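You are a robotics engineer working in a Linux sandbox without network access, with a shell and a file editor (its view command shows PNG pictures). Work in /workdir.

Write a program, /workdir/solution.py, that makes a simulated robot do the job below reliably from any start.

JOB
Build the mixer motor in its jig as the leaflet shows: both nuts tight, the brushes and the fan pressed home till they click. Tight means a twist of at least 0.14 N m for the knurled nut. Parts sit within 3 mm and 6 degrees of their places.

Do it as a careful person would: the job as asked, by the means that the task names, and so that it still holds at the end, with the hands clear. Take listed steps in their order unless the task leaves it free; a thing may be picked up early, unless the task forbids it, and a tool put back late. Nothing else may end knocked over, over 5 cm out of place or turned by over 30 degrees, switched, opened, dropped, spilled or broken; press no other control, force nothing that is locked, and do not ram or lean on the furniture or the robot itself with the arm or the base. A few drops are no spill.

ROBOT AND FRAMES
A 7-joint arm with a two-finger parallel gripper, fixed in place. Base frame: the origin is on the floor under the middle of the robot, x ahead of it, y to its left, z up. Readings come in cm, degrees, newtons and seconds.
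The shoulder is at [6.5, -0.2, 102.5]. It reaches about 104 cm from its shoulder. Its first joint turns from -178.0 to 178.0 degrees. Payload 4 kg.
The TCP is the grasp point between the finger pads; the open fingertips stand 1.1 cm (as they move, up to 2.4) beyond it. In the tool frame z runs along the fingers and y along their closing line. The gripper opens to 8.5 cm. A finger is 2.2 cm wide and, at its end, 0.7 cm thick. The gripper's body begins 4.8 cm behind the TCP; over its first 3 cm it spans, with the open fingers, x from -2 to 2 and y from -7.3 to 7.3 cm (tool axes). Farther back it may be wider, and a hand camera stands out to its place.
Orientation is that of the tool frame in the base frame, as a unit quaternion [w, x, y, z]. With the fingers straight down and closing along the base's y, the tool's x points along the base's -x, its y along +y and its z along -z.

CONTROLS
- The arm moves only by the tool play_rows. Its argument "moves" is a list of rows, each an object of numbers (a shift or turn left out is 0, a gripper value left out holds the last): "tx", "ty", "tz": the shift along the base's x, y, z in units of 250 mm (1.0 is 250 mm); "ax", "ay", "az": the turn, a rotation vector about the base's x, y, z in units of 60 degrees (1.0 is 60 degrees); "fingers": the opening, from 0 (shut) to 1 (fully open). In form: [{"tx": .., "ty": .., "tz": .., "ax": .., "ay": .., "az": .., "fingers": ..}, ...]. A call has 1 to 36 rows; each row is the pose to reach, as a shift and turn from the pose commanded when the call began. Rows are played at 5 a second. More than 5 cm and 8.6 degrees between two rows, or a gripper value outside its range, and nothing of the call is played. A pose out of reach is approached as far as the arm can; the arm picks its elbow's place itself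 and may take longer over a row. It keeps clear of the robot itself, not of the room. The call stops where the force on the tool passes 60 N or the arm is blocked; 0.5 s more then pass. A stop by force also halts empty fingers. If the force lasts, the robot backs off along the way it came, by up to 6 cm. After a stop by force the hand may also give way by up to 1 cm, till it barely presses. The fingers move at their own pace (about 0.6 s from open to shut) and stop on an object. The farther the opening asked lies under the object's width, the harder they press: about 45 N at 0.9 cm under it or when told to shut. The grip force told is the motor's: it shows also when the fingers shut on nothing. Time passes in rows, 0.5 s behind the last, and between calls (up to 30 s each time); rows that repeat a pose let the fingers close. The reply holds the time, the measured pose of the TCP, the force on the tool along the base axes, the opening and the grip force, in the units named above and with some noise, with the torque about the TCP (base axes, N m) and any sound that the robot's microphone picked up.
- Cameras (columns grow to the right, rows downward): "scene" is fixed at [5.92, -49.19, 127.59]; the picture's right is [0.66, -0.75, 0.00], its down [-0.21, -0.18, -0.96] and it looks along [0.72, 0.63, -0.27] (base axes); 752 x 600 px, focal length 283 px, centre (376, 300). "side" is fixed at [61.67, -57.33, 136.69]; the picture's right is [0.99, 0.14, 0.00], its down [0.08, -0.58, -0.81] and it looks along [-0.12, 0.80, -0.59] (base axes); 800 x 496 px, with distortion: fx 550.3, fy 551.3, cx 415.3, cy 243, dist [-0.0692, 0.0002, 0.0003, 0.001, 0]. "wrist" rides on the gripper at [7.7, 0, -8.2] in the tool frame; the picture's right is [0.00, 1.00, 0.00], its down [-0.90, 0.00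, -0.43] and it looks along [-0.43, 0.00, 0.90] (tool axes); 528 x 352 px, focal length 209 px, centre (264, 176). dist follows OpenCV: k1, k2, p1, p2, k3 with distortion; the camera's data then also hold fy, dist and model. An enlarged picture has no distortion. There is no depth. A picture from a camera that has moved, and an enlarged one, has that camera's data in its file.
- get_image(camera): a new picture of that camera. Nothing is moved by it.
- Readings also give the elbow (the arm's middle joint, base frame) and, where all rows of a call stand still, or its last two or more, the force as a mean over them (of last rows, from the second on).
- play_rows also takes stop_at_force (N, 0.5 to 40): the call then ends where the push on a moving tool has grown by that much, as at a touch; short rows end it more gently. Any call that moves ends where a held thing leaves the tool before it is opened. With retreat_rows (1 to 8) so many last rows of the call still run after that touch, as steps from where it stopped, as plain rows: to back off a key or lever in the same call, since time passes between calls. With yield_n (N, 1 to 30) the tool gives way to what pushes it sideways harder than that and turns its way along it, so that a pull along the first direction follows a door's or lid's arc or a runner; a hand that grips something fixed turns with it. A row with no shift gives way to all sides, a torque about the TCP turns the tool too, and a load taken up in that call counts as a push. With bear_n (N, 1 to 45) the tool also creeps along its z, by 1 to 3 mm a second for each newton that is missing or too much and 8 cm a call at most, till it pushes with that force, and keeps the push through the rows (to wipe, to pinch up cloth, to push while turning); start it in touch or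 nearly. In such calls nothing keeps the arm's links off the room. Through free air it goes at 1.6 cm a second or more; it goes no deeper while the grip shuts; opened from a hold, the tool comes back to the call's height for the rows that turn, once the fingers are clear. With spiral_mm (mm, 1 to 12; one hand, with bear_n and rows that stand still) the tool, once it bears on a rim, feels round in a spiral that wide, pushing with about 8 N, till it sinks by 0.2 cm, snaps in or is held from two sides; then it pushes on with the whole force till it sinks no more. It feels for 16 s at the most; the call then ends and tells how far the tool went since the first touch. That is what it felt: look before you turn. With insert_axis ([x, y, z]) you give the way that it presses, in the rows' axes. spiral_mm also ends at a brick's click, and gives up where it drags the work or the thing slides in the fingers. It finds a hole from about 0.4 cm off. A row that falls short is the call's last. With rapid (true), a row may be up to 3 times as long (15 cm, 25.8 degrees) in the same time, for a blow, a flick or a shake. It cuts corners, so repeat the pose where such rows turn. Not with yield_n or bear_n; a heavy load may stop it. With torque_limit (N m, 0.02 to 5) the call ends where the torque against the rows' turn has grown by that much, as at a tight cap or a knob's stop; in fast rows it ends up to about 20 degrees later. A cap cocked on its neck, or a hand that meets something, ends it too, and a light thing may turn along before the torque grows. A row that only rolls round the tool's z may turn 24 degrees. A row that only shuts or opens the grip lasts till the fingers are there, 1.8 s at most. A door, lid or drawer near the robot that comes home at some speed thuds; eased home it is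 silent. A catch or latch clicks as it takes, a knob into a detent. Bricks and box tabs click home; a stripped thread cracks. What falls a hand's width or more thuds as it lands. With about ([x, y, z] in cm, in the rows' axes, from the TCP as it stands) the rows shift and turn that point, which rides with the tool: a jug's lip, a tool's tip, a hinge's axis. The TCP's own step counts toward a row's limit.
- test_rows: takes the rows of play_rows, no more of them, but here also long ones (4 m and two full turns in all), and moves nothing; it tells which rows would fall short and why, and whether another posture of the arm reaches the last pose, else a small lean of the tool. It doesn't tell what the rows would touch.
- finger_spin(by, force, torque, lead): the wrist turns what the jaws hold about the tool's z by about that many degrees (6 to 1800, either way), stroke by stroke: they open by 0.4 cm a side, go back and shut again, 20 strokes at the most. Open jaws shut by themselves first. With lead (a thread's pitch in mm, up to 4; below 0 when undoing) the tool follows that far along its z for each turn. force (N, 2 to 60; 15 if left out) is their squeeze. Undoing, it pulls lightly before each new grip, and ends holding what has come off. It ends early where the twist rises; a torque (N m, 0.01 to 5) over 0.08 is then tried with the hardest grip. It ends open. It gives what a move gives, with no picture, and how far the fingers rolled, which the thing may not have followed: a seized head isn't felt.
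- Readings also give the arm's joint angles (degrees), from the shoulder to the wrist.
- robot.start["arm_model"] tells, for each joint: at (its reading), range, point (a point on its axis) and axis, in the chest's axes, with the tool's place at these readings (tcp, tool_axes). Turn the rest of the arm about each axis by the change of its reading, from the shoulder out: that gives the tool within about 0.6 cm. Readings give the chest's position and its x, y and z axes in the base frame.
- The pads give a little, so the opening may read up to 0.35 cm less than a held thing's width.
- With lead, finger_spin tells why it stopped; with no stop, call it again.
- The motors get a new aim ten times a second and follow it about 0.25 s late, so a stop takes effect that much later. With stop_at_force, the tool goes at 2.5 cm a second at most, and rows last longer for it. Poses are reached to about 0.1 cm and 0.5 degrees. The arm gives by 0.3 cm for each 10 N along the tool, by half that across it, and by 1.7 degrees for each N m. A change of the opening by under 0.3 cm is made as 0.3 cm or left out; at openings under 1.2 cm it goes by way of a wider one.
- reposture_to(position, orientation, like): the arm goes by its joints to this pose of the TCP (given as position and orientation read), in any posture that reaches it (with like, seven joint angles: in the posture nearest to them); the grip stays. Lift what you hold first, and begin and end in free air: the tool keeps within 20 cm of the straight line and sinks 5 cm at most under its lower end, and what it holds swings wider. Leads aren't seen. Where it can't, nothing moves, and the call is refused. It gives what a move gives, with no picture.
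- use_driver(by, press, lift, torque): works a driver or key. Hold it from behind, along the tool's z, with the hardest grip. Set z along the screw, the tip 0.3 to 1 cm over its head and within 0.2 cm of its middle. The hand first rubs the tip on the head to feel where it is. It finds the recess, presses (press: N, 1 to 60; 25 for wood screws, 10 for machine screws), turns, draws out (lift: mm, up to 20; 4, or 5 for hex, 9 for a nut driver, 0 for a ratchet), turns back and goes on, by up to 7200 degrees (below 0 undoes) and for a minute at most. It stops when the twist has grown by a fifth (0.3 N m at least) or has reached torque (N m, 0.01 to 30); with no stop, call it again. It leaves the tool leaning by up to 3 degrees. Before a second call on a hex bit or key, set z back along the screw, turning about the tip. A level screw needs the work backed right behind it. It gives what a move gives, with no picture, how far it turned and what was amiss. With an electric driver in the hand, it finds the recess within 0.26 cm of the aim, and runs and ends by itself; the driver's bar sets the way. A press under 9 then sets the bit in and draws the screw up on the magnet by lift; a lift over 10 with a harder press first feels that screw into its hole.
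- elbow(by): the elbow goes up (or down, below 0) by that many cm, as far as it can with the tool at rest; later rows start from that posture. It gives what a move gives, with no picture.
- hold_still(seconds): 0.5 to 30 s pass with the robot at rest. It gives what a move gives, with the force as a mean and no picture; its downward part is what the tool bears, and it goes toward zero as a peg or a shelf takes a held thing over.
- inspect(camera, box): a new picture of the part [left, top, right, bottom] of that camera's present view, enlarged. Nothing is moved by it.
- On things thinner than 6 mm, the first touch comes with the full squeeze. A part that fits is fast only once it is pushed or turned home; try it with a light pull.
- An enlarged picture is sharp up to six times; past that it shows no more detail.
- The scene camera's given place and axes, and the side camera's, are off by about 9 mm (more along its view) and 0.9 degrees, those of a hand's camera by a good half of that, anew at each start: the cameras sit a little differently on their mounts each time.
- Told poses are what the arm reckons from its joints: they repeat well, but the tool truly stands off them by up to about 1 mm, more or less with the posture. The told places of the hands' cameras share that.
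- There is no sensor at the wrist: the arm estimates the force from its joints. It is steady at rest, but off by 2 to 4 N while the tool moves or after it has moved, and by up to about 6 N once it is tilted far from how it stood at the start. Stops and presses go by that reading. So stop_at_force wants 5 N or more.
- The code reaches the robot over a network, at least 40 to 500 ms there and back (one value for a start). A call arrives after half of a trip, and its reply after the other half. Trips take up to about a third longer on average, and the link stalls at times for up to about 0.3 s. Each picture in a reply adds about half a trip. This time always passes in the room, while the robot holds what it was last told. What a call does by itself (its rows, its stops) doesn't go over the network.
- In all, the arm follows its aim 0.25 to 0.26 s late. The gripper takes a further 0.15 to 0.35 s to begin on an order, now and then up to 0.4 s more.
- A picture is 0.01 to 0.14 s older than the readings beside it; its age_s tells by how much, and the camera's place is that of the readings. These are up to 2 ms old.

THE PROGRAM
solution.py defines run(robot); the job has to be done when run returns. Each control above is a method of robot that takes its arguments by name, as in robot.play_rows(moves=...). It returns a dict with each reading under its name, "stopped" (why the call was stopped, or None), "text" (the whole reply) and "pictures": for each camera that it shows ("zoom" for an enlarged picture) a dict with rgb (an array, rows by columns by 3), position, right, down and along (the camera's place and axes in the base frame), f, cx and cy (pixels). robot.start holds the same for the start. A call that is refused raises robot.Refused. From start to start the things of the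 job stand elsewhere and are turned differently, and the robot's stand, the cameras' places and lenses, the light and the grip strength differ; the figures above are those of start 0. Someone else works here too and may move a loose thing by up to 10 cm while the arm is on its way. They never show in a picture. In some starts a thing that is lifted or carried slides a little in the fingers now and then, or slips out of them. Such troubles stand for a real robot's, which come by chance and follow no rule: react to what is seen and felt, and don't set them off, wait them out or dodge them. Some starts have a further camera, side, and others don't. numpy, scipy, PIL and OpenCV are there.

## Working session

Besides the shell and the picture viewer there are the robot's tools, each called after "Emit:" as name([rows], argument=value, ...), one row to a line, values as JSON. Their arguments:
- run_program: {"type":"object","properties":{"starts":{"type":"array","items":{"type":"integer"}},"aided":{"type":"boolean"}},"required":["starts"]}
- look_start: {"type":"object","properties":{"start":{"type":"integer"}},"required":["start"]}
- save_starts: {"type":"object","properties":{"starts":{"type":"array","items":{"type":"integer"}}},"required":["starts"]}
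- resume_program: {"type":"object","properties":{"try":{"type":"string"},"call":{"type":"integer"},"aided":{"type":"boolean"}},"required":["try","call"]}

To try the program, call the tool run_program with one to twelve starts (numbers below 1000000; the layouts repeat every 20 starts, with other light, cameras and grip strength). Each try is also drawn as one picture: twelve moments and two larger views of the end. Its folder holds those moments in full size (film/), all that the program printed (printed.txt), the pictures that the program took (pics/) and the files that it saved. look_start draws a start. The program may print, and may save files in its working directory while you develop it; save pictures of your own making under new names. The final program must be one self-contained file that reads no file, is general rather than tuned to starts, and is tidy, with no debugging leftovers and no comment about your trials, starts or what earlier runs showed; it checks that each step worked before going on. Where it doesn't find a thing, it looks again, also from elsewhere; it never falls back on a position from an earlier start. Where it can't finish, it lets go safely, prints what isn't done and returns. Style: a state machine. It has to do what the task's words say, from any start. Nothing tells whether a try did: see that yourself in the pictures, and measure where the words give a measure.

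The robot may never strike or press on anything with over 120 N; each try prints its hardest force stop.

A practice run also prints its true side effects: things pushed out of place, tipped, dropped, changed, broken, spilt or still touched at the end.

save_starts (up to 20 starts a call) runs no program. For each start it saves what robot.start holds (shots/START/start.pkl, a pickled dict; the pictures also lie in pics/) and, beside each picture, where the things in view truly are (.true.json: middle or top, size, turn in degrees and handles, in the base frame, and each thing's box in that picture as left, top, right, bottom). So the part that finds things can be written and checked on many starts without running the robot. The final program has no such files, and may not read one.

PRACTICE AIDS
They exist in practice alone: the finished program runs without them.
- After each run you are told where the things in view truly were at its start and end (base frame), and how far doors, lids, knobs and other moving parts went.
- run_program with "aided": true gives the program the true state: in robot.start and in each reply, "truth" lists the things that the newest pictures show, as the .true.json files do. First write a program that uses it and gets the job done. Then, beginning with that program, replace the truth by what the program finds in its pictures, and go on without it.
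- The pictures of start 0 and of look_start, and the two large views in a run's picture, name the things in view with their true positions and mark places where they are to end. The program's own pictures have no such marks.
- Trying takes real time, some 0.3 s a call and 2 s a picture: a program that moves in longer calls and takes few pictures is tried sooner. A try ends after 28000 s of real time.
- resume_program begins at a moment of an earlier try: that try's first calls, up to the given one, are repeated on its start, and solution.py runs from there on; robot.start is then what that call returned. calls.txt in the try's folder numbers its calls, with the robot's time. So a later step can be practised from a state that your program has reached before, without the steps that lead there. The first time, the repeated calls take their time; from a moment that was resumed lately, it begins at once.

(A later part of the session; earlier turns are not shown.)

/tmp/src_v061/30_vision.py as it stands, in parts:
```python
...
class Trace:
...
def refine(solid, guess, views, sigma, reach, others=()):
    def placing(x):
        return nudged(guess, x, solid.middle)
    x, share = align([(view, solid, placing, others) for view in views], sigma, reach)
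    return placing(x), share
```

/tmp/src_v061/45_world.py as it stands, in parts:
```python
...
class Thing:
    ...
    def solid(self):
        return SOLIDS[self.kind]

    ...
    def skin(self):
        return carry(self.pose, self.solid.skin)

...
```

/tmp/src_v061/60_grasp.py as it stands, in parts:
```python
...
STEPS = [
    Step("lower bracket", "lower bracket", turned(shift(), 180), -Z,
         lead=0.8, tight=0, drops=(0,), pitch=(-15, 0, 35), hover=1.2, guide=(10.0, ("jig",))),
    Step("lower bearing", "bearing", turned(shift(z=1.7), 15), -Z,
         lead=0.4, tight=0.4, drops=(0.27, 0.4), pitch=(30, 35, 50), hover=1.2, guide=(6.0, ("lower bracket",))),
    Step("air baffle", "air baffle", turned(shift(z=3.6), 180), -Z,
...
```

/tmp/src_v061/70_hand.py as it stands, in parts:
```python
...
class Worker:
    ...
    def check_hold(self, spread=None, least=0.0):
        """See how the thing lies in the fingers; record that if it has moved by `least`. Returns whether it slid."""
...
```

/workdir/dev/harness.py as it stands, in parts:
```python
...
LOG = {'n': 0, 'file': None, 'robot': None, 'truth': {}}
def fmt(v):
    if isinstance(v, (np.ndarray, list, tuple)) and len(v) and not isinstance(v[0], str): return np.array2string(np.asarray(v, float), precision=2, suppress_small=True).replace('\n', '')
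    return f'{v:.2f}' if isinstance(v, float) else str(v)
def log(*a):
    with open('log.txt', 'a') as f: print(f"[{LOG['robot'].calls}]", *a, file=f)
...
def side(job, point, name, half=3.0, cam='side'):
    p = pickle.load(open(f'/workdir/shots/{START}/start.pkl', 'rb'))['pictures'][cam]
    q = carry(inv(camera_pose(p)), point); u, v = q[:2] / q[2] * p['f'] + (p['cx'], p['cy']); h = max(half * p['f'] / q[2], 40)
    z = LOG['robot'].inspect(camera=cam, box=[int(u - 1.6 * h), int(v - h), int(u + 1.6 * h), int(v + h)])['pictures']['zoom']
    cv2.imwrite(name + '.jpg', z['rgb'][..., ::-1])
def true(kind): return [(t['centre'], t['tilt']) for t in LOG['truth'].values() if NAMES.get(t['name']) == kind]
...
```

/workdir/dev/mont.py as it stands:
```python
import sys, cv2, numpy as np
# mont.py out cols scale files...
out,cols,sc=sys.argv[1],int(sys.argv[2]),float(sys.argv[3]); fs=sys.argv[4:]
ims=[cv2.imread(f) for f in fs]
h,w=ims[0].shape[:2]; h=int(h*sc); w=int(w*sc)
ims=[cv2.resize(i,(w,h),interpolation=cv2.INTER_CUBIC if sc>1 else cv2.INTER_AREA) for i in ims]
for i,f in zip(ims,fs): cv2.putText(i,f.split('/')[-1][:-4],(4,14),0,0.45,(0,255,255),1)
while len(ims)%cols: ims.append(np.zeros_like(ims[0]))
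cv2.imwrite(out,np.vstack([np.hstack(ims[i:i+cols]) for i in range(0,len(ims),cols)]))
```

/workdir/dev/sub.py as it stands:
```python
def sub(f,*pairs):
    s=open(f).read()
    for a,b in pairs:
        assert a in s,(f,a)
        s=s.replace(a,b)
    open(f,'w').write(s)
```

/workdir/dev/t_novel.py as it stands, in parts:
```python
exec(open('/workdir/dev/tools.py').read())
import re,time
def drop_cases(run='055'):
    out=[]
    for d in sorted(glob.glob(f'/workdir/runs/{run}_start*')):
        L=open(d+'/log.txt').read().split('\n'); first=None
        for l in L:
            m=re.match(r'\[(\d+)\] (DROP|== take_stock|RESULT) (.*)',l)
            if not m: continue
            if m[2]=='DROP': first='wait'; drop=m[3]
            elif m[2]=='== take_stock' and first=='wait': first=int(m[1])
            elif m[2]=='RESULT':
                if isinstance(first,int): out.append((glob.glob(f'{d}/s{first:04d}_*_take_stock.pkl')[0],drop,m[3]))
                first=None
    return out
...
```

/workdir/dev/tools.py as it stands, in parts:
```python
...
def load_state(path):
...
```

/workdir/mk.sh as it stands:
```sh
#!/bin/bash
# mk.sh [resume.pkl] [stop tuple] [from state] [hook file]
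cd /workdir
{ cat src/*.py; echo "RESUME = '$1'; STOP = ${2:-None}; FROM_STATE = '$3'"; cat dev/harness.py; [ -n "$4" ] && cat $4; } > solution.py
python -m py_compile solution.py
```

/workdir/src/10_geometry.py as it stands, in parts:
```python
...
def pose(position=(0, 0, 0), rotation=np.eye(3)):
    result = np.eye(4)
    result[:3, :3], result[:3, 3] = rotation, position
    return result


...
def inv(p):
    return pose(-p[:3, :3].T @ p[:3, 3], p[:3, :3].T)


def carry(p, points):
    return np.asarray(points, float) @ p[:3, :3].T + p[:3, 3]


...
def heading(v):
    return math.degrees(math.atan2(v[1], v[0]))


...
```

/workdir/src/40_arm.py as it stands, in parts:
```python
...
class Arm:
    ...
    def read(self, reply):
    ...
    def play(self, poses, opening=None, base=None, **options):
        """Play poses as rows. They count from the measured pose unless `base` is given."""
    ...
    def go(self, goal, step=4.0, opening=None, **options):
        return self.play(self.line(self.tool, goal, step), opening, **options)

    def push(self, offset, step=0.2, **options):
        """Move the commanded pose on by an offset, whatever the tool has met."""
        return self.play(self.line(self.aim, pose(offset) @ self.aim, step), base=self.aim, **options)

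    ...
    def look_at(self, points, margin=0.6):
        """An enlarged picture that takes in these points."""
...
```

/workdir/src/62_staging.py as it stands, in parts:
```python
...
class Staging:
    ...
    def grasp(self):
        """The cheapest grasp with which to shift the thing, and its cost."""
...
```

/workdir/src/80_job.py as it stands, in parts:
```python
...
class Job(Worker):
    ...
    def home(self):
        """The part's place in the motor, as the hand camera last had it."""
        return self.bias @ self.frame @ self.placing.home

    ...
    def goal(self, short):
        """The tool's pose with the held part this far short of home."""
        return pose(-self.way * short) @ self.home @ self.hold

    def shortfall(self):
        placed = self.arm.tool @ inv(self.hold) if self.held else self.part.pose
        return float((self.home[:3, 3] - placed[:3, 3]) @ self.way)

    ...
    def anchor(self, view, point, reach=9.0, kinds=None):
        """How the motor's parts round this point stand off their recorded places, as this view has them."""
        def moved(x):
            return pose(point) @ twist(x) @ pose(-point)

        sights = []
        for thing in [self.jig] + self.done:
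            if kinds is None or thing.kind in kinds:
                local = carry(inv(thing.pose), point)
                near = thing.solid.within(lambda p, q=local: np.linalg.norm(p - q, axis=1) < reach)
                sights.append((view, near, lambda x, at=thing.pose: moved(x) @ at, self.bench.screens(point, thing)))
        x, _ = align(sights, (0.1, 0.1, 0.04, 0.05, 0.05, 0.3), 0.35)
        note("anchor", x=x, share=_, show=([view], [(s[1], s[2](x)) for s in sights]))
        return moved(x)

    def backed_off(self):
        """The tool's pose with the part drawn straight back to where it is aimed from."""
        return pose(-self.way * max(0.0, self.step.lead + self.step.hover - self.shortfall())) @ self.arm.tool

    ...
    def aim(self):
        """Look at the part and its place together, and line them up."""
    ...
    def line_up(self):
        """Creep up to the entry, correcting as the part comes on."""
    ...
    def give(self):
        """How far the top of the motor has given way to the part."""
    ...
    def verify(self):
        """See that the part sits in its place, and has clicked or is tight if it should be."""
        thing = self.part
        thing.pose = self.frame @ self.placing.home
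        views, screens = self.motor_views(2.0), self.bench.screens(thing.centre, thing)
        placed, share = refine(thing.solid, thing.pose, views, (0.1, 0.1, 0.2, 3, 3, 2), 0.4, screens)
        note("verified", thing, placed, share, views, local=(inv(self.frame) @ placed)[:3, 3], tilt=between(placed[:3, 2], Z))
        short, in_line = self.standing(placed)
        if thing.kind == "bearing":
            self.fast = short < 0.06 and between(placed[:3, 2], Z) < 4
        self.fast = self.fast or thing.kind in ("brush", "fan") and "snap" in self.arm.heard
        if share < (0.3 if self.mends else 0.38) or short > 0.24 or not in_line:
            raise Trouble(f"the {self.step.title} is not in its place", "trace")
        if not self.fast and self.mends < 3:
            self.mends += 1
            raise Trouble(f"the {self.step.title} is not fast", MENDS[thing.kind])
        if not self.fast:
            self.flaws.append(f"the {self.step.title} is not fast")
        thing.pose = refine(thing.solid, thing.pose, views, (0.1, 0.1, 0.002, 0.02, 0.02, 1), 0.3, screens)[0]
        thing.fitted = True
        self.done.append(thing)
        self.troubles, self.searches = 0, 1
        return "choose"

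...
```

```bash
cd /workdir && ./lg 061 335 1733 3000 "aimed\|pre-grasp\|closed\|hand fit\|push" 200 | head -60; ./lg 061 335 380 731 "aimed\|pre-grasp\|closed\|hand fit\|push\|==\|grasp\|placing\|located" 200 | grep "verif\|brush\|anchor\|give"; head -c 600 shots/335/pics/000_scene.true.json
```

```text
[1733] STOP play_rows stopped in row 25: the held thing left the tool; the commanded pose is now the measured one
[1733] HEARD ['heard: thud']
[1733] LOST width=0.31 asked=0.40 at=[41.52 41.54 88.13] text=stopped in row 25: the held thing left the tool; the commanded pose is now the measured one heard=['thud']
[1733] TROUBLE in bring: the part slipped out of the fingers 
[1733] == slipped brush t=7183
[1734] == survey brush t=7184
[1791] == take_stock brush t=7224
[1791] stock brus99.0 missing []
[1791] == choose brush t=7229
[1795] located brush share 0.48 at [48. 37. 72.67] moved [0.11 -0.01 -0.] rot [0. -0. 3.84] flat=True
[1795] grasp kind=brush staging=False pitch=0 hold=[-1.35 0. 2.69] polar=[40.18 55.28 74.66 -0. -0. 59.49]
[1801] in hand brush share 0.56 at [47.98 37.01 72.68] moved [-0.03 0. 0.02] rot [-0.01 0.01 -0.08] by=0.01 slid=[-0. 0. 0.] turn=[-0.02 -0. 0.11]
[1803] in hand brush share 0.66 at [47.98 37. 76.64] moved [0. 0. 3.98] rot [0.91 0.15 -0.06] by=0.08 slid=[-0.03 0. 0.07] turn=[-0.02 0.94 0.07]
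[1803] placing cost=1.66 drop=0.80 polar=[55.38 50.86 88.06 -0.4 -0.87 169.77]
[1804] == aim brush t=7255
[1805] in hand brush share 0.84 at [35.82 42.82 85.83] moved [-12.21 5.84 9.15] rot [-1.11 -3.21 125.85] by=0.10 slid=[0.06 -0. 0.02] turn=[-0.01 -1.62 -0.12]
[1806] anchor x=[0.06 -0.11 -0.02 0. -0. 0.07] share=0.69
[1809] == plug brush t=7274
[1811] give shift=0.40 score=0.59
[1813] give shift=-0.04 score=0.56
[1820] give shift=0.44 score=0.54
[1822] give shift=-0.04 score=0.46
[1830] give shift=0.36 score=0.51
[1832] give shift=-0.04 score=0.54
[1840] give shift=0.48 score=0.52
[1842] give shift=0.00 score=0.49
[1848] give shift=0.08 score=0.46
[1850] give shift=0.40 score=0.45
[1853] give shift=0.24 score=0.47
[1856] give shift=0.08 score=0.47
[1858] == pinch brush t=7578
[1861] anchor x=[0.08 -0.1 -0.05 -0. 0. -0.17] share=0.62
[1861] brush stands short=0.98 sag=0.15 score=[0.53 0.59 0.58 0.48 0.35]
[1868] HEARD ['heard: snap']
[1875] anchor x=[0.03 -0.09 -0.03 0. 0.01 -0.62] share=0.42
[1875] anchor x=[-0.06 -0.05 -0.03 0.01 0.01 -0.21] share=0.40
[1875] verified brush share 0.58 at [33.99 40.95 85.88] moved [-0.01 -0. -0.09] rot [1.98 -0.48 0.01] local=[0.02 -3.22 12.21] tilt=2.03
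[1875] == choose fan t=7646
[1879] located fan share 0.70 at [48.83 7.97 72.77] moved [-0.05 0.07 0.] rot [0. 0. -0.5] flat=True
[1879] grasp kind=fan staging=False pitch=0 hold=[0. 0. 2.32] polar=[10.54 43.57 74.29 0. 0. -60.]
[1884] in hand fan share 0.80 at [48.87 7.97 72.75] moved [0.04 0. -0.01] rot [-0.09 -0.03 -0.1] by=0.02 slid=[-0.01 0.01 0.01] turn=[0.08 0.1 0.14]
[1886] in hand fan share 0.72 at [48.86 8.02 76.69] moved [0. 0.02 3.93] rot [-0.18 0.04 0.09] by=0.04 slid=[-0.02 0. 0.02] turn=[-0.02 0.14 -0.02]
[1886] placing cost=0.02 drop=0 polar=[56.38 46.47 92.35 -0.27 0.12 52.83]
[1887] == aim fan t=7675
[1888] in hand fan share 0.73 at [31.75 38.65 96.98] moved [-17.06 30.63 20.3] rot [-0.34 0.67 161.11] by=0.32 slid=[0.01 -0.01 0.29] turn=[0.13 -0.15 -2.66]
[1888] SLID kind=fan by=0.32 unsure=False
[1889] TROUBLE in aim: the fan has slid in the fingers 
[1890] in hand fan share 0.75 at [31.77 38.65 97.29] moved [0.03 -0.03 0.32] rot [-0.06 -0.03 -0.] by=0.01 slid=[0. 0. -0.] turn=[0.02 -0.01 -0.08]
[1890] placing cost=0.00 drop=0 polar=[56.36 46.47 92.63 -0.22 0.14 -9.89]
[1891] == aim fan t=7681
[1892] in hand fan share 0.66 at [31.73 38.7 97.03] moved [-0.05 0.07 -0.28] rot [0.05 -0.25 -61.31] by=0.26 slid=[-0.01 0. 0.25] turn=[-0.05 -0.16 -0.82]
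[1892] SLID kind=fan by=0.26 unsure=False
[1893] TROUBLE in aim: the fan has slid in the fingers 
[1894] in hand fan share 0.66 at [31.71 38.68 97.23] moved [0.01 -0.02 0.21] rot [-0.11 -0.05 0.23] by=0.02 slid=[-0.01 0. 0.01] turn=[-0.05 -0.04 -0.05]
[1894] placing cost=0.00 drop=0 polar=[56.36 46.48 92.9 -0.16 -0.08 -10.76]
[1895] == aim fan t=7687
[1896] in hand fan share 0.66 at [31.74 38.66 97.31] moved [0.03 -0.01 0.1] rot [0.02 -0.5 -1.18] by=0.02 slid=[-0.01 -0. 0.01] turn=[-0.05 -0.03 -0.02]
[1897] anchor x=[-0.08 -0.02 0.01 -0. 0. 0.] share=0.48
[1901] in hand fan share 0.63 at [31.68 38.68 92.61] moved [-0.06 0. -4.72] rot [-0.33 0.6 -0.05] by=0.00 slid=[0. -0. 0.] turn=[-0.06 -0.07 -0.02]
[1904] inserted short=0.14 force=[-1. -1.7 1.4] off=[0.02 0.05 0.14]
[403] anchor x=[0. -0.01 0.01 -0.01 0. 0.03] share=0.54
[446] anchor x=[0.01 -0. -0.02 -0.02 0.01 0.05] share=0.64
[446] anchor x=[-0.05 -0.05 0.01 0.03 0.04 0.03] share=0.60
[446] verified armature share 0.44 at [31.79 38.79 82.68] moved [0.05 0.1 0.06] rot [0.63 -0.25 0.] local=[0.08 -0.2 0.86] tilt=0.67
[463] anchor x=[0.02 -0.01 0. -0. 0. -0.] share=0.70
[477] anchor x=[0.02 -0.01 0.02 -0.02 -0. 0.1] share=0.49
[477] anchor x=[0.03 0.03 0.01 0. -0.01 -0.02] share=0.61
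[477] verified sleeve share 0.88 at [28.93 41.45 85.46] moved [-0.04 0.01 -0.06] rot [0.18 -0.02 -0.] local=[3.94 0.02 10.39] tilt=0.17
[493] anchor x=[-0.01 -0.01 0. -0. 0. -0.] share=0.65
[508] anchor x=[0.04 -0.04 0.01 -0.01 -0. -0.16] share=0.58
[508] anchor x=[0. 0.05 -0.02 0.02 -0. -0.08] share=0.37
[508] verified sleeve share 0.62 at [34.51 35.91 85.38] moved [0.01 -0.02 -0.14] rot [-1.23 -0.8 -0.] local=[-3.98 0.02 10.31] tilt=1.48
[523] anchor x=[0.01 0.01 0. 0. 0. 0.09] share=0.47
[538] anchor x=[0.05 -0.02 -0.02 -0.01 -0.02 -0.18] share=0.57
[538] anchor x=[0.08 -0.02 -0.03 0. 0.01 -0.17] share=0.41
[538] verified upper bracket share 0.58 at [31.62 38.79 86.92] moved [-0.12 0.1 0.05] rot [-0.02 -0.26 0.29] local=[0.15 0.01 12.2] tilt=0.27
[559] anchor x=[-0.02 0.01 -0. -0. -0. 0.] share=0.53
[599] anchor x=[0.05 -0.02 -0.06 0.01 0.02 -0.14] share=0.46
[599] anchor x=[0.08 -0.01 -0.02 -0.01 0.02 -0.18] share=0.50
[599] verified bearing share 0.71 at [31.66 38.76 88.8] moved [-0.08 0.07 -0.02] rot [-0.2 -0.75 -0.] local=[0.1 0. 15.48] tilt=0.79
[614] anchor x=[0.02 0.01 0. 0. 0. -0.] share=0.72
[634] anchor x=[0.09 -0.07 -0.03 0.01 -0. 0.26] share=0.52
[634] anchor x=[0.06 -0.07 -0.02 0.02 0.01 0.09] share=0.54
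[634] verified nut share 0.57 at [28.86 41.51 89.05] moved [-0.11 0.07 0.06] rot [-0.09 -1.7 0.] local=[4.01 0.02 15.28] tilt=1.71
[671] anchor x=[-0.01 0.02 -0. -0. 0. -0.] share=0.63
[688] anchor x=[0.04 -0.06 -0.04 0.02 0. 0.43] share=0.52
[688] anchor x=[0.03 -0.06 -0.01 0.01 0.01 0.23] share=0.57
[688] verified nut share 0.64 at [34.41 36.04 89.04] moved [-0.09 0.1 0.04] rot [0.52 -0.01 0.] local=[-3.76 -0.02 15.26] tilt=0.51
[697] in hand brush share 0.57 at [62.03 32.67 72.69] moved [-0.02 -0.01 0.02] rot [0.01 -0.1 -0.22] by=0.03 slid=[-0.02 -0. -0.] turn=[-0.03 0.01 0.22]
[699] in hand brush share 0.67 at [62.01 32.65 76.73] moved [-0.03 -0.01 4.06] rot [0.68 -0.5 -0.08] by=0.04 slid=[-0.03 0. 0.] turn=[-0.03 0.81 0.06]
[701] in hand brush share 0.60 at [27.59 34.56 85.84] moved [-34.42 1.94 9.1] rot [-0.38 0.31 -13.12] by=0.09 slid=[-0.01 -0.01 0.08] turn=[-0.01 0.33 -0.13]
[702] anchor x=[0.04 -0.05 -0.01 0. 0. -0.02] share=0.62
[707] give shift=0.04 score=0.52
[709] give shift=0.40 score=0.52
[712] give shift=0.00 score=0.53
[717] anchor x=[0.09 -0.09 -0.03 -0. 0. 0.19] share=0.50
[717] brush stands short=0.74 sag=0.15 score=[0.68 0.76 0.72 0.6 0.45]
[731] anchor x=[0.02 -0.06 -0.04 0. -0. -0.33] share=0.48
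[731] anchor x=[0.03 -0.05 -0.01 -0.01 0.01 -0.27] share=0.46
[731] verified brush share 0.57 at [29.36 36.43 86.01] moved [-0.11 0. 0.03] rot [0.13 -0.14 -0.2] local=[0.08 3.28 12.33] tilt=0.20
{"time_s": 0.0, "things": [{"name": "lower bracket", "centre": [28.2, 64.2, 80.3], "size": [9.6, 5.0, 16.7], "yaw": -118.0, "tilt": 0, "foot_top_z": [72.0, 88.7], "box": [339, 162, 391, 257]}, {"name": "sealed bearing", "centre": [43.0, 28.2, 73.7], "size": [2.2, 2.2, 0.7], "yaw": -45.0, "tilt": 0, "foot_top_z": [73.4, 74.1], "box": [358, 395, 373, 409]}, {"name": "mixer armature", "centre": [5.2, 72.8, 73.8], "size": [3.6, 3.6, 17.7], "yaw": 133.0, "tilt": 92, "foot_top_z": [71.8, 75.9], "box": [235, 175, 320, 195]}, {"name": "air baffle", "centre": [-0.1, 64.2, 72.9], "size": [9.2, 6.1, 1.7]
```

```bash
cd /workdir && cat > /tmp/t8.py <<'E'
__name__='x'
exec(open('/workdir/dev/tools.py').read())
import re
for d in sorted(glob.glob('runs/06[01]_*'))+sorted(glob.glob('runs/054_*')):
    for k in (8,11,12,13):
        f=sorted(glob.glob(d+f'/s*_{k}_plug.pkl')+glob.glob(d+f'/s*_{k}_insert.pkl'))
        if not f: continue
        try: job=load_state(f[0][5:])
        except Exception as e: print(d,e); break
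        g=job.done[7 if k in (11,12) else 4]; F=job.done[0].pose
        h=12.9 if k in (11,12) else 18
        rec=carry(inv(F)@g.pose,(0,0,0))[:2]; b=carry(inv(F)@job.bias@F,job.placing.home[:3,3])-job.placing.home[:3,3]
        call=int(f[0].split('/s')[-1][:4]); L=open(d+'/log.txt').read(); i=L.find(f'[{call}] == '+('plug' if k in (11,12) else 'insert')); j=L.find('==',i+12)
        print(d[5:],k,'recorded',rec.round(2),'yaw',round((heading((inv(F)@g.pose)[:,0])+90)%180-90,1) if k in (11,12) else '','bias',b.round(2),'gives',re.findall(r'give shift=(\S+)',L[i:j])[:9],'held',L[i:j].count('held up'))
E
python /tmp/t8.py
```

```text
060_start307 8 recorded [-0.01  0.01] yaw  bias [ 0.01  0.03 -0.  ] gives [] held 0
060_start307 11 recorded [-0.18  0.  ] yaw -0.0 bias [ 0.25 -0.02 -0.01] gives ['0.40', '-0.04', '0.04', '0.40', '0.40', '0.04'] held 0
060_start314 8 recorded [0.01 0.01] yaw  bias [ 0.01  0.01 -0.  ] gives [] held 0
060_start314 11 recorded [0.06 0.02] yaw 0.2 bias [-0.18  0.03 -0.01] gives ['0.60', '0.00', '0.04', '0.48', '0.40', '0.24'] held 0
060_start314 12 recorded [0.06 0.02] yaw 0.2 bias [-0.11  0.02 -0.01] gives ['0.08', '0.24', '0.28', '0.32'] held 0
060_start314 13 recorded [0.01 0.01] yaw  bias [-0.04  0.01  0.  ] gives [] held 0
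061_start322 8 recorded [-0.    0.04] yaw  bias [ 0.03 -0.01 -0.  ] gives [] held 0
061_start322 11 recorded [-0.03  0.07] yaw -0.2 bias [ 0.05 -0.04 -0.01] gives ['0.08', '0.20', '-0.04'] held 0
061_start322 12 recorded [-0.03  0.07] yaw -0.2 bias [-0.02 -0.01 -0.01] gives ['0.56', '-0.04', '0.44', '0.00', '0.52', '-0.04', '0.48', '0.00', '0.40'] held 0
061_start322 13 recorded [-0.    0.04] yaw  bias [0.03 0.01 0.  ] gives [] held 0
061_start325 8 recorded [ 0.01 -0.05] yaw  bias [ 0.02 -0.   -0.  ] gives [] held 0
061_start325 11 recorded [-0.01 -0.05] yaw 0.2 bias [ 0.02  0.04 -0.  ] gives ['-0.04', '0.32', '0.00'] held 0
061_start325 12 recorded [-0.01 -0.05] yaw 0.2 bias [-0.06  0.08 -0.02] gives ['0.20', '0.48', '0.08'] held 0
061_start325 13 recorded [ 0.01 -0.05] yaw  bias [0.02 0.14 0.  ] gives [] held 0
061_start331 8 recorded [-0.02  0.06] yaw  bias [ 0.05 -0.04  0.01] gives [] held 0
061_start331 11 recorded [-0.06  0.02] yaw -0.1 bias [ 0.1  -0.02 -0.01] gives ['0.48', '-0.04', '0.04', '0.32', '0.00'] held 0
061_start331 12 recorded [-0.06  0.02] yaw -0.1 bias [ 0.03 -0.01 -0.01] gives ['0.20', '0.44', '0.44', '0.40'] held 0
061_start331 13 recorded [-0.02  0.06] yaw  bias [ 0.05 -0.06  0.01] gives [] held 0
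061_start332 8 recorded [ 0.08 -0.01] yaw  bias [-0.12 -0.   -0.01] gives [] held 0
061_start332 11 recorded [ 0.05 -0.04] yaw 0.1 bias [-0.04  0.02 -0.01] gives ['0.00', '0.28', '0.00'] held 0
061_start332 12 recorded [ 0.05 -0.04] yaw 0.1 bias [-0.19  0.01 -0.01] gives ['0.44', '-0.04', '0.28', '0.68', '0.56', '0.12'] held 0
061_start332 13 recorded [ 0.08 -0.01] yaw  bias [-0.14 -0.03  0.01] gives [] held 0
061_start333 8 recorded [ 0.02 -0.01] yaw  bias [-0.02 -0.04  0.  ] gives [] held 0
061_start333 11 recorded [ 0.09 -0.04] yaw -0.2 bias [-0.02  0.01 -0.01] gives ['0.08', '0.36', '0.00'] held 0
061_start333 12 recorded [ 0.09 -0.04] yaw -0.2 bias [-0.12  0.12 -0.02] gives ['0.12', '0.16'] held 0
061_start333 13 recorded [ 0.02 -0.01] yaw  bias [-0.01 -0.02  0.  ] gives [] held 0
061_start335 8 recorded [ 0.   -0.02] yaw  bias [ 0.02  0.   -0.  ] gives [] held 0
061_start335 11 recorded [0.15 0.01] yaw 0.3 bias [-0.06  0.   -0.01] gives ['0.04', '0.40', '0.00'] held 0
061_start335 12 recorded [0.15 0.01] yaw 0.3 bias [-0.15 -0.04 -0.01] gives ['0.44', '0.00', '0.56', '-0.04', '0.44', '0.00', '0.60', '-0.04', '0.48'] held 0
061_start335 13 recorded [ 0.   -0.02] yaw  bias [0.04 0.07 0.01] gives [] held 0
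061_start336 8 recorded [ 0.05 -0.03] yaw  bias [ 0.05 -0.01 -0.  ] gives [] held 0
061_start336 11 recorded [-0.07 -0.03] yaw -0.2 bias [ 0.03 -0.04 -0.01] gives ['0.00', '-0.04'] held 0
061_start336 12 recorded [-0.07 -0.03] yaw -0.2 bias [ 0.08  0.01 -0.01] gives ['0.24', '0.44', '0.32', '0.32'] held 0
061_start336 13 recorded [ 0.05 -0.03] yaw  bias [0.   0.05 0.  ] gives [] held 0
061_start338 8 recorded [0.01 0.01] yaw  bias [0.06 0.   0.  ] gives [] held 0
061_start338 11 recorded [0.01 0.04] yaw -0.1 bias [-0.01 -0.   -0.01] gives ['0.08', '0.24', '0.04'] held 0
061_start338 12 recorded [0.01 0.04] yaw -0.1 bias [-0.07  0.04 -0.01] gives ['-0.08', '0.32', '-0.08'] held 0
061_start338 13 recorded [0.01 0.01] yaw  bias [-0.03  0.03 -0.  ] gives [] held 0
061_start339 8 recorded [0.   0.03] yaw  bias [0.04 0.   0.  ] gives [] held 0
061_start339 11 recorded [0.   0.06] yaw 0.0 bias [ 0.02 -0.09 -0.01] gives ['0.00', '0.00'] held 0
061_start339 12 recorded [0.   0.06] yaw 0.0 bias [ 0.   -0.02 -0.  ] gives ['0.36', '0.00', '0.08', '0.40', '0.24'] held 0
061_start339 13 recorded [0.   0.03] yaw  bias [ 0.02 -0.03  0.  ] gives [] held 0
054_start200 8 recorded [ 0.01 -0.08] yaw  bias [-0.04  0.    0.  ] gives [] held 0
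054_start200 11 recorded [-0.04 -0.02] yaw 0.4 bias [ 0.07 -0.02 -0.01] gives ['0.00', '0.36', '-0.04'] held 0
054_start200 12 recorded [-0.04 -0.02] yaw 0.4 bias [ 0.08 -0.09 -0.01] gives ['0.52', '-0.04', '0.20', '0.52', '0.36', '0.24'] held 0
054_start200 13 recorded [ 0.01 -0.08] yaw  bias [ 0.   -0.06 -0.  ] gives [] held 0
054_start201 8 recorded [ 0.04 -0.  ] yaw  bias [-0.    0.01 -0.  ] gives [] held 0
054_start201 11 recorded [ 0.1 -0. ] yaw 0.3 bias [-0.02  0.02 -0.01] gives ['0.28', '-0.60', '0.40', '0.40', '0.40'] held 0
054_start201 12 recorded [ 0.1 -0. ] yaw 0.3 bias [-0.13  0.05 -0.02] gives ['0.44', '-0.04', '0.48', '-0.04', '0.08', '0.40', '0.52', '0.32'] held 0
054_start201 13 recorded [ 0.04 -0.  ] yaw  bias [-0.03  0.04  0.  ] gives [] held 0
054_start202 8 recorded [-0.01  0.02] yaw  bias [ 0.03 -0.01  0.  ] gives [] held 0
054_start202 11 recorded [0.01 0.09] yaw 0.5 bias [ 0.04 -0.04 -0.01] gives ['0.16', '0.44', '0.00'] held 0
054_start202 12 recorded [0.01 0.09] yaw 0.5 bias [-0.04 -0.02 -0.01] gives ['0.36', '-0.04', '0.40', '0.00', '-0.04', '0.44', '0.28', '0.32'] held 0
054_start202 13 recorded [-0.01  0.02] yaw  bias [ 0.   -0.03  0.  ] gives [] held 0
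054_start203 8 recorded [-0.06 -0.05] yaw  bias [ 0.01 -0.01  0.  ] gives [] held 0
054_start203 11 recorded [-0.06 -0.05] yaw 0.3 bias [ 0.03  0.12 -0.02] gives ['0.32', '-0.08', '0.44', '-0.04', '0.36', '-0.08', '0.36', '-0.08', '0.00'] held 0
054_start203 12 recorded [-0.06 -0.05] yaw 0.3 bias [-0.02  0.03 -0.02] gives ['0.04', '0.44', '0.40', '0.28'] held 0
054_start203 13 recorded [-0.06 -0.05] yaw  bias [0.09 0.05 0.  ] gives [] held 0
054_start204 8 recorded [ 0.03 -0.04] yaw  bias [-0.01 -0.01 -0.  ] gives [] held 0
054_start204 11 recorded [-0.01  0.01] yaw 0.5 bias [ 0.09  0.01 -0.02] gives ['0.40', '0.00', '0.04', '0.44', '0.04'] held 0
054_start204 12 recorded [-0.01  0.01] yaw 0.5 bias [-0.    0.07 -0.01] gives ['0.16', '0.44', '0.28', '0.24'] held 0
054_start204 13 recorded [ 0.03 -0.04] yaw  bias [0.01 0.03 0.  ] gives [] held 0
054_start205 8 recorded [-0.   -0.05] yaw  bias [-0.06  0.02  0.  ] gives [] held 0
054_start206 8 recorded [0.05 0.04] yaw  bias [-0.   -0.02  0.  ] gives [] held 0
054_start206 11 recorded [-0.06  0.06] yaw 0.4 bias [0.13 0.01 0.  ] gives ['0.04', '0.44', '0.00'] held 0
054_start206 12 recorded [-0.06  0.06] yaw 0.4 bias [ 0.02 -0.05 -0.01] gives ['0.00', '0.24', '-0.04'] held 0
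054_start206 13 recorded [0.05 0.04] yaw  bias [ 0.   -0.09  0.01] gives [] held 0
054_start207 8 recorded [-0.01  0.01] yaw  bias [ 0.06 -0.03  0.  ] gives [] held 0
054_start207 11 recorded [-0.02  0.05] yaw -0.1 bias [ 0.08 -0.02 -0.02] gives ['0.08', '0.04'] held 0
054_start207 12 recorded [-0.02  0.05] yaw -0.1 bias [-0.01 -0.01 -0.02] gives ['0.40', '-0.04', '0.44', '0.00', '0.00', '0.36', '0.32', '0.32'] held 0
054_start207 13 recorded [-0.01  0.01] yaw  bias [ 0.04 -0.01  0.  ] gives [] held 0
054_start208 8 recorded [0.01 0.01] yaw  bias [-0.04 -0.1  -0.01] gives [] held 0
054_start208 11 recorded [-0.04 -0.04] yaw 0.1 bias [ 0.13 -0.03 -0.02] gives ['0.32', '-0.04', '0.04', '0.40', '0.28', '0.08'] held 0
054_start208 12 recorded [-0.04 -0.04] yaw 0.1 bias [-0.01 -0.04 -0.01] gives ['0.04', '0.12'] held 0
054_start208 13 recorded [0.01 0.01] yaw  bias [ 0.05 -0.03  0.  ] gives [] held 0
054_start215 8 recorded [-0.02 -0.06] yaw  bias [ 0.    0.11 -0.01] gives [] held 0
054_start215 11 recorded [-0.03  0.02] yaw 0.2 bias [-0.    0.15 -0.  ] gives ['0.44', '0.00', '0.64', '-0.04', '0.08', '0.36', '0.36', '0.40'] held 0
054_start215 12 recorded [-0.03  0.02] yaw 0.2 bias [ 0.02  0.06 -0.02] gives ['0.12', '0.32', '-0.04'] held 0
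054_start215 13 recorded [-0.02 -0.06] yaw  bias [ 0.04  0.09 -0.  ] gives [] held 0
054_start216 8 recorded [ 0.02 -0.03] yaw  bias [-0.04  0.08  0.  ] gives [] held 0
054_start216 11 recorded [0.01 0.05] yaw -0.2 bias [-0.02  0.   -0.02] gives ['0.24', '0.52', '0.40', '0.44'] held 0
054_start216 12 recorded [0.01 0.05] yaw -0.2 bias [-0.04 -0.06 -0.  ] gives ['0.04', '0.32', '0.08'] held 0
054_start216 13 recorded [ 0.02 -0.03] yaw  bias [-0.04  0.1   0.01] gives [] held 0
```

```bash
cd /workdir && python - <<'E'
exec(open('dev/sub.py').read())
sub('src/80_job.py',('''        thing.pose = refine(thing.solid, thing.pose, views, (0.1, 0.1, 0.002, 0.02, 0.02, 1), 0.3, screens)[0]
        thing.fitted = True
''','''        if thing.kind not in ("armature", "upper bracket"):     # later parts are aimed by how these stand off home
            thing.pose = refine(thing.solid, thing.pose, views, (0.1, 0.1, 0.002, 0.02, 0.02, 1), 0.3, screens)[0]
        thing.fitted = True
'''))
E
cat > dev/h_map.py <<'E'
START = 335
def hook(job, state):
    arm, top, F = job.arm, job.done[7], job.frame
    top.pose = min((F @ h for h in STEPS[7].homes), key=lambda p: np.linalg.norm(p - top.pose))
    print('hold', job.hold, job.grasp.hold)
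    job.aim()
    print('hold', job.hold)
    centre, across, step = job.bias, np.cross(Z, job.way), job.step
    for aside in (0, -0.1, 0.1):
        for up in (0, 0.12, -0.12, 0.24, -0.24):
            job.bias = pose(across * aside + Z * up) @ centre
            job.line_up()
            LOG['truth'].clear()
            mid = carry(arm.tool @ inv(job.hold), job.held.solid.middle)
            if not aside and up in (0, 0.24):
                side(job, mid + job.way * 1.7, f'side{up}', 2.5); side(job, mid + job.way * 1.7, f'scene{up}', 2.5, 'scene')
            arm.look_at(top.skin[::10], 1.0)
            t = min(true('brush'), key=lambda t: math.dist(t[0], mid))
            arm.push(job.way * (job.shortfall() - step.lead + 0.55), 0.09)
            off = (arm.tool @ inv(job.hold) - centre @ F @ job.placing.home) @ (1.7, 0, 0.7, 1)
            g = job.give()
            log('MAP', aside, up, 'actual', round(off[:3] @ across, 2), round(off[2], 2), 'give', round(g, 2), 'in', round(step.lead - job.shortfall() - g, 2), 'believed', fmt(mid), 'true', t, true('upper bracket'))
            arm.push(-job.way * 0.85, 0.15)
    arm.go(job.backed_off(), 0.3)
    job.check_hold()
    return None
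E
./mk.sh 061_start335/s0837_12_aim.pkl None "" dev/h_map.py
```

```text
(no output)
```

Emit:
resume_program(try="061_start335", call=837, aided=true)

```text
start 335: the program ran to its end; ended at 2264 s after 143 calls; force stops 0; side effects: mix brush1 is still touched; picture: runs/067_start335/film.png
truly, at the start (base frame, cm): lower bracket middle [28.2, 64.2, 80.3], turned -118.0 degrees; sealed bearing middle [43.0, 28.2, 73.7], turned -45.0 degrees; mixer armature middle [5.2, 72.8, 73.8], turned 133.0 degrees; air baffle middle [-0.1, 64.2, 72.9], turned 61.0 degrees; field coil middle [19.4, 45.4, 75.6], turned -110.0 degrees; upper bracket middle [38.8, 53.1, 73.7], turned -45.0 degrees; sealed bearing middle [47.2, 23.9, 73.7], turned -45.0 degrees; spacer sleeve middle [61.2, 21.2, 74.1], turned 41.0 degrees; spacer sleeve middle [26.6, 32.4, 74.1], turned 62.0 degrees; knurled nut middle [76.7, 32.7, 72.8], turned -166.0 degrees; carbon brush middle [62.0, 32.8, 72.7], turned -32.0 degrees; knurled nut middle [32.5, 22.0, 72.8], turned -153.0 degrees; carbon brush middle [59.6, 24.7, 72.7], turned -50.0 degrees; cooling fan middle [48.9, 8.0, 72.8], turned -54.0 degrees; parts board middle [44.8, 21.4, 73.0], turned -45.0 degrees; drilled block middle [14.7, 64.2, 73.2], turned -45.0 degrees
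truly, at the end (base frame, cm): lower bracket middle [31.6, 38.7, 81.3], turned -45.0 degrees; sealed bearing middle [31.7, 38.7, 75.1], turned -7.0 degrees; mixer armature middle [31.6, 38.8, 82.6], turned -172.0 degrees; air baffle middle [31.7, 38.8, 77.5], turned 135.0 degrees; field coil middle [31.7, 38.7, 80.9], turned -45.0 degrees; upper bracket middle [31.7, 38.7, 86.9], turned -45.0 degrees; sealed bearing middle [31.6, 38.8, 88.9], turned 0.0 degrees; spacer sleeve middle [34.4, 36.0, 85.5], turned 111.0 degrees; spacer sleeve middle [28.9, 41.5, 85.5], turned 64.0 degrees; knurled nut middle [34.4, 36.0, 89.0], turned -103.0 degrees; carbon brush middle [29.3, 36.4, 86.0], turned -45.0 degrees; knurled nut middle [28.9, 41.5, 89.0], turned -112.0 degrees; carbon brush middle [35.9, 42.9, 85.9], turned 55.0 degrees; cooling fan middle [48.9, 8.0, 72.8], turned -54.0 degrees; parts board middle [44.8, 21.4, 73.0], turned -45.0 degrees; leaflet middle [51.0, 70.3, 85.3], turned -45.0 degrees
hold [[ 0.99982039 -0.00568006 -0.01808095 -1.2608051 ]
 [-0.00556203 -0.99996294  0.00657158 -0.01845995]
 [-0.0181176  -0.00646983 -0.99981493  2.78860056]
 [ 0.          0.          0.          1.        ]] [[ 1.          0.          0.         -1.35      ]
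 [ 0.         -1.          0.          0.        ]
 [ 0.          0.         -1.          2.68803116]
 [ 0.          0.          0.          1.        ]]
hold [[ 9.99889554e-01 -2.39824000e-03  1.46672803e-02 -1.32968271e+00]
 [-2.49270701e-03 -9.99976248e-01  6.42577596e-03 -1.29444717e-02]
 [ 1.46515214e-02 -6.46162749e-03 -9.99871782e-01  2.80998234e+00]
 [ 0.00000000e+00  0.00000000e+00  0.00000000e+00  1.00000000e+00]]
done 12 None the part slipped out of the fingers
```

```bash
cd /workdir; d=$(ls -d runs/*_start335 | tail -1); echo $d; grep -v "give shift\|aimed" $d/log.txt | cut -c1-220 | head -40; ls $d/*.jpg | grep -v give
```

```text
runs/067_start335
[838] in hand brush share 0.68 at [35.86 42.89 85.89] moved [-20.23  13.8    9.3 ] rot [  2.98   0.08 -75.32] by=0.12 slid=[0.07 0.01 0.02] turn=[ 0.   -1.88  0.19]
[839] anchor x=[-0.    0.01 -0.02  0.   -0.   -0.08] share=0.68
[851] MAP 0 0 actual -0.01 -0.0 give 0.36 in 0.14 believed [35.34 42.33 85.96] true ([35.3, 42.4, 86.2], 91) [([31.4, 38.5, 87.0], 2)]
[861] MAP 0 0.12 actual 0.0 0.13 give 0.56 in -0.03 believed [35.37 42.34 86.16] true ([35.3, 42.3, 86.3], 91) [([31.3, 38.4, 87.0], 2)]
[868] MAP 0 -0.12 actual 0.01 -0.01 give 0.32 in 0.1 believed [35.44 42.38 85.81] true ([35.4, 42.4, 86.0], 91) [([31.5, 38.6, 87.0], 1)]
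[880] MAP 0 0.24 actual -0.05 0.27 give 0.6 in -0.06 believed [35.27 42.37 86.11] true ([35.2, 42.4, 86.3], 91) [([31.3, 38.3, 87.0], 2)]
[888] MAP 0 -0.24 actual -0.05 -0.05 give 0.28 in 0.12 believed [35.36 42.35 85.71] true ([35.3, 42.4, 85.9], 91) [([31.4, 38.5, 87.0], 1)]
[895] MAP -0.1 0 actual -0.08 -0.03 give 0.44 in 0.03 believed [35.38 42.49 85.94] true ([35.3, 42.5, 86.1], 91) [([31.3, 38.4, 87.0], 2)]
[903] MAP -0.1 0.12 actual -0.09 0.05 give 0.44 in 0.06 believed [35.34 42.43 86.05] true ([35.3, 42.5, 86.2], 91) [([31.4, 38.5, 87.0], 2)]
[913] MAP -0.1 -0.12 actual -0.1 -0.02 give 0.36 in 0.1 believed [35.31 42.44 85.76] true ([35.2, 42.4, 85.9], 91) [([31.4, 38.5, 87.0], 2)]
[920] MAP -0.1 0.24 actual -0.15 0.26 give 0.56 in -0.08 believed [35.35 42.52 86.2 ] true ([35.3, 42.6, 86.4], 91) [([31.3, 38.4, 87.0], 2)]
[929] MAP -0.1 -0.24 actual -0.03 -0.05 give 0.32 in 0.08 believed [35.24 42.4  85.73] true ([35.2, 42.4, 85.9], 91) [([31.4, 38.5, 87.0], 1)]
[939] MAP 0.1 0 actual 0.02 0.05 give 0.4 in 0.07 believed [35.36 42.17 85.96] true ([35.3, 42.2, 86.2], 91) [([31.4, 38.5, 87.0], 2)]
[948] MAP 0.1 0.12 actual 0.11 0.12 give 0.52 in 0.05 believed [35.44 42.28 86.04] true ([35.4, 42.3, 86.3], 91) [([31.3, 38.4, 87.0], 2)]
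[958] MAP 0.1 -0.12 actual 0.05 -0.05 give 0.28 in 0.14 believed [35.34 42.26 85.85] true ([35.3, 42.3, 86.0], 91) [([31.4, 38.5, 87.0], 1)]
[967] MAP 0.1 0.24 actual 0.05 0.29 give 0.6 in -0.07 believed [35.44 42.33 86.2 ] true ([35.4, 42.3, 86.3], 91) [([31.3, 38.3, 87.0], 2)]
[977] MAP 0.1 -0.24 actual 0.04 -0.07 give 0.32 in 0.07 believed [35.34 42.3  85.72] true ([35.3, 42.3, 85.9], 91) [([31.4, 38.5, 87.0], 1)]
[980] in hand brush share 0.74 at [35.9  42.85 85.71] moved [ 0.04 -0.03 -0.16] rot [-1.02  0.65  0.1 ] by=0.03 slid=[ 0.03  0.   -0.02] turn=[ 0.   -0.89  0.06]
runs/067_start335/n0838_inhand.jpg
runs/067_start335/n0839_anchor.jpg
runs/067_start335/n0980_inhand.jpg
runs/067_start335/scene0.24.jpg
runs/067_start335/scene0.jpg
runs/067_start335/side0.24.jpg
runs/067_start335/side0.jpg
```

```bash
cd /workdir && python dev/mont.py /tmp/m1.png 2 0.8 runs/067_start335/side0.jpg runs/067_start335/scene0.jpg runs/067_start335/n0838_inhand.jpg runs/067_start335/n0839_anchor.jpg
```

```text
(no output)
```

View /tmp/m1.png

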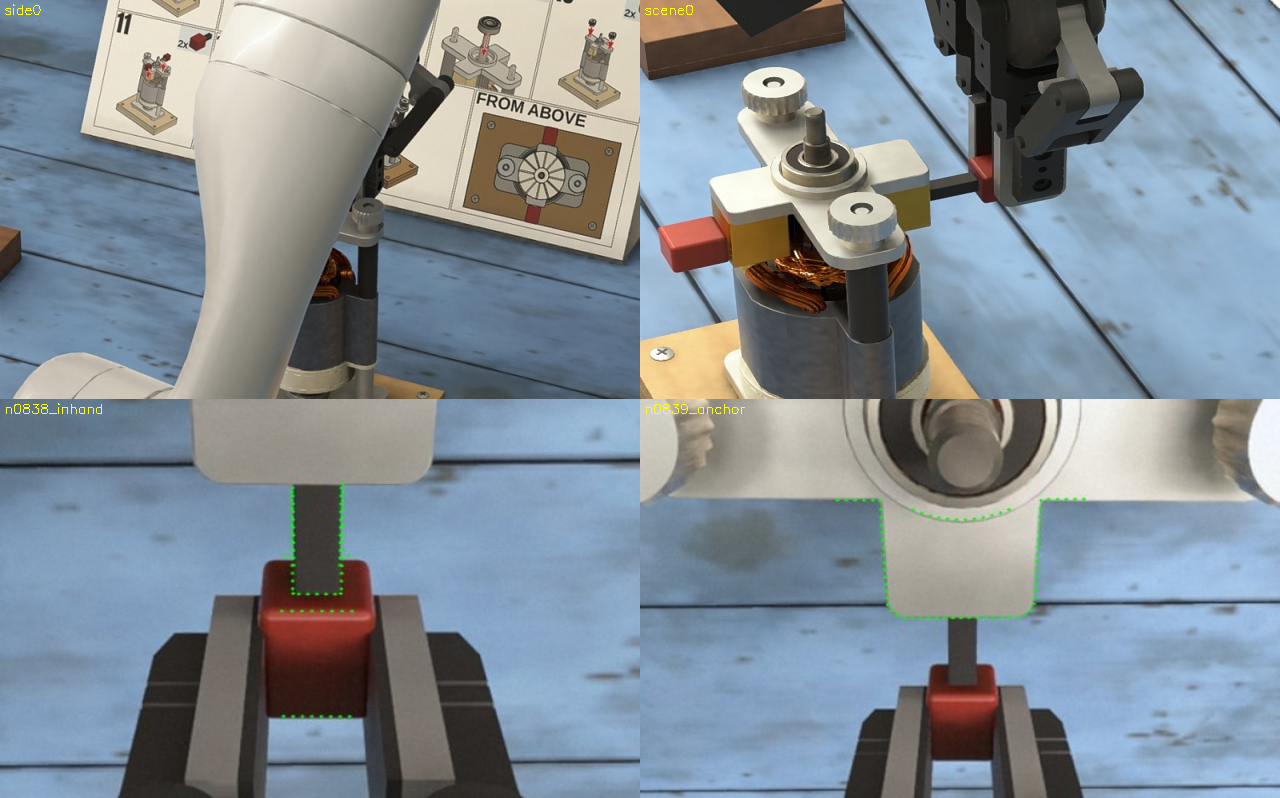

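```bash
cd /workdir && cat > dev/h_map.py <<'E'
START = 335
def hook(job, state):
    arm, top, F = job.arm, job.done[7], job.frame
    top.pose = min((F @ h for h in STEPS[7].homes), key=lambda p: np.linalg.norm(p - top.pose))
    keep = job.hold
    for back in (2.0, 2.5, 3.0):
        arm.go(job.goal(1.7 + back), 0.3); job.check_hold(); job.hold = keep
    arm.go(job.goal(2.7), 0.3)
    job.aim()
    centre, across, step = job.bias, np.cross(Z, job.way), job.step
    def state():
        off = (arm.tool @ inv(job.hold) - centre @ F @ job.placing.home) @ (1.7, 0, 0.7, 1)
        g = job.give()
        return f'(a {off[:3] @ across:.2f} z {off[2]:.2f} give {g:.2f} in {step.lead - job.shortfall() - g:.2f} F {fmt(arm.force @ np.c_[job.way, across, Z])})'
    for aside, up in ((0, 0), (0, -0.14), (0, 0.14), (0, -0.3), (0.15, -0.1), (-0.15, -0.1)):
        job.bias = pose(across * aside + Z * up) @ centre
        job.line_up()
        out = [fmt(arm.force @ np.c_[job.way, across, Z])]
        arm.push(job.way * (job.shortfall() - step.lead + 0.55), 0.09)
        out.append(state())
        for reach in (0.15, 0.25, 0.35):
            wiggle = [pose(d * reach * k) @ arm.aim for d in (Z, across, Z) for k in (0.5, 1, 0.5, 0, -0.5, -1, -0.5, 0)]
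            arm.play(wiggle, base=arm.aim)
            out.append(state())
        arm.push(-job.way * 0.85, 0.15)
        out.append(state())
        log('MAP', aside, up, *out)
    arm.go(job.goal(1.7 + 2.5), 0.3)
    job.check_hold()
    return None
E
./mk.sh 061_start335/s0837_12_aim.pkl None "" dev/h_map.py
```

```text
(no output)
```

Emit:
resume_program(try="061_start335", call=837, aided=true)

```text
start 335: the program ran to its end; ended at 2283 s after 108 calls; force stops 0; side effects: mix brush1 is still touched; picture: runs/068_start335/film.png
truly, at the start (base frame, cm): lower bracket middle [28.2, 64.2, 80.3], turned -118.0 degrees; sealed bearing middle [43.0, 28.2, 73.7], turned -45.0 degrees; mixer armature middle [5.2, 72.8, 73.8], turned 133.0 degrees; air baffle middle [-0.1, 64.2, 72.9], turned 61.0 degrees; field coil middle [19.4, 45.4, 75.6], turned -110.0 degrees; upper bracket middle [38.8, 53.1, 73.7], turned -45.0 degrees; sealed bearing middle [47.2, 23.9, 73.7], turned -45.0 degrees; spacer sleeve middle [61.2, 21.2, 74.1], turned 41.0 degrees; spacer sleeve middle [26.6, 32.4, 74.1], turned 62.0 degrees; knurled nut middle [76.7, 32.7, 72.8], turned -166.0 degrees; carbon brush middle [62.0, 32.8, 72.7], turned -32.0 degrees; knurled nut middle [32.5, 22.0, 72.8], turned -153.0 degrees; carbon brush middle [59.6, 24.7, 72.7], turned -50.0 degrees; cooling fan middle [48.9, 8.0, 72.8], turned -54.0 degrees; parts board middle [44.8, 21.4, 73.0], turned -45.0 degrees; drilled block middle [14.7, 64.2, 73.2], turned -45.0 degrees
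truly, at the end (base frame, cm): lower bracket middle [31.6, 38.8, 81.3], turned -45.0 degrees; mixer armature middle [31.6, 38.8, 82.7], turned -171.0 degrees; air baffle middle [31.7, 38.8, 77.5], turned 135.0 degrees; field coil middle [31.7, 38.8, 80.9], turned -45.0 degrees; upper bracket middle [31.6, 38.8, 86.9], turned -45.0 degrees; sealed bearing middle [31.6, 38.8, 88.9], turned 0.0 degrees; spacer sleeve middle [34.4, 36.0, 85.5], turned 111.0 degrees; knurled nut middle [34.4, 36.0, 89.0], turned -103.0 degrees; carbon brush middle [29.3, 36.4, 86.0], turned -45.0 degrees; knurled nut middle [28.9, 41.5, 89.0], turned -112.0 degrees; carbon brush middle [36.8, 44.1, 86.0], turned 64.0 degrees; cooling fan middle [48.9, 8.0, 72.8], turned -54.0 degrees; leaflet middle [51.0, 70.3, 85.3], turned -45.0 degrees; parts board middle [44.8, 21.4, 73.0], turned -45.0 degrees; drilled block middle [14.7, 64.2, 73.2], turned -45.0 degrees
done 12 None the part slipped out of the fingers
```

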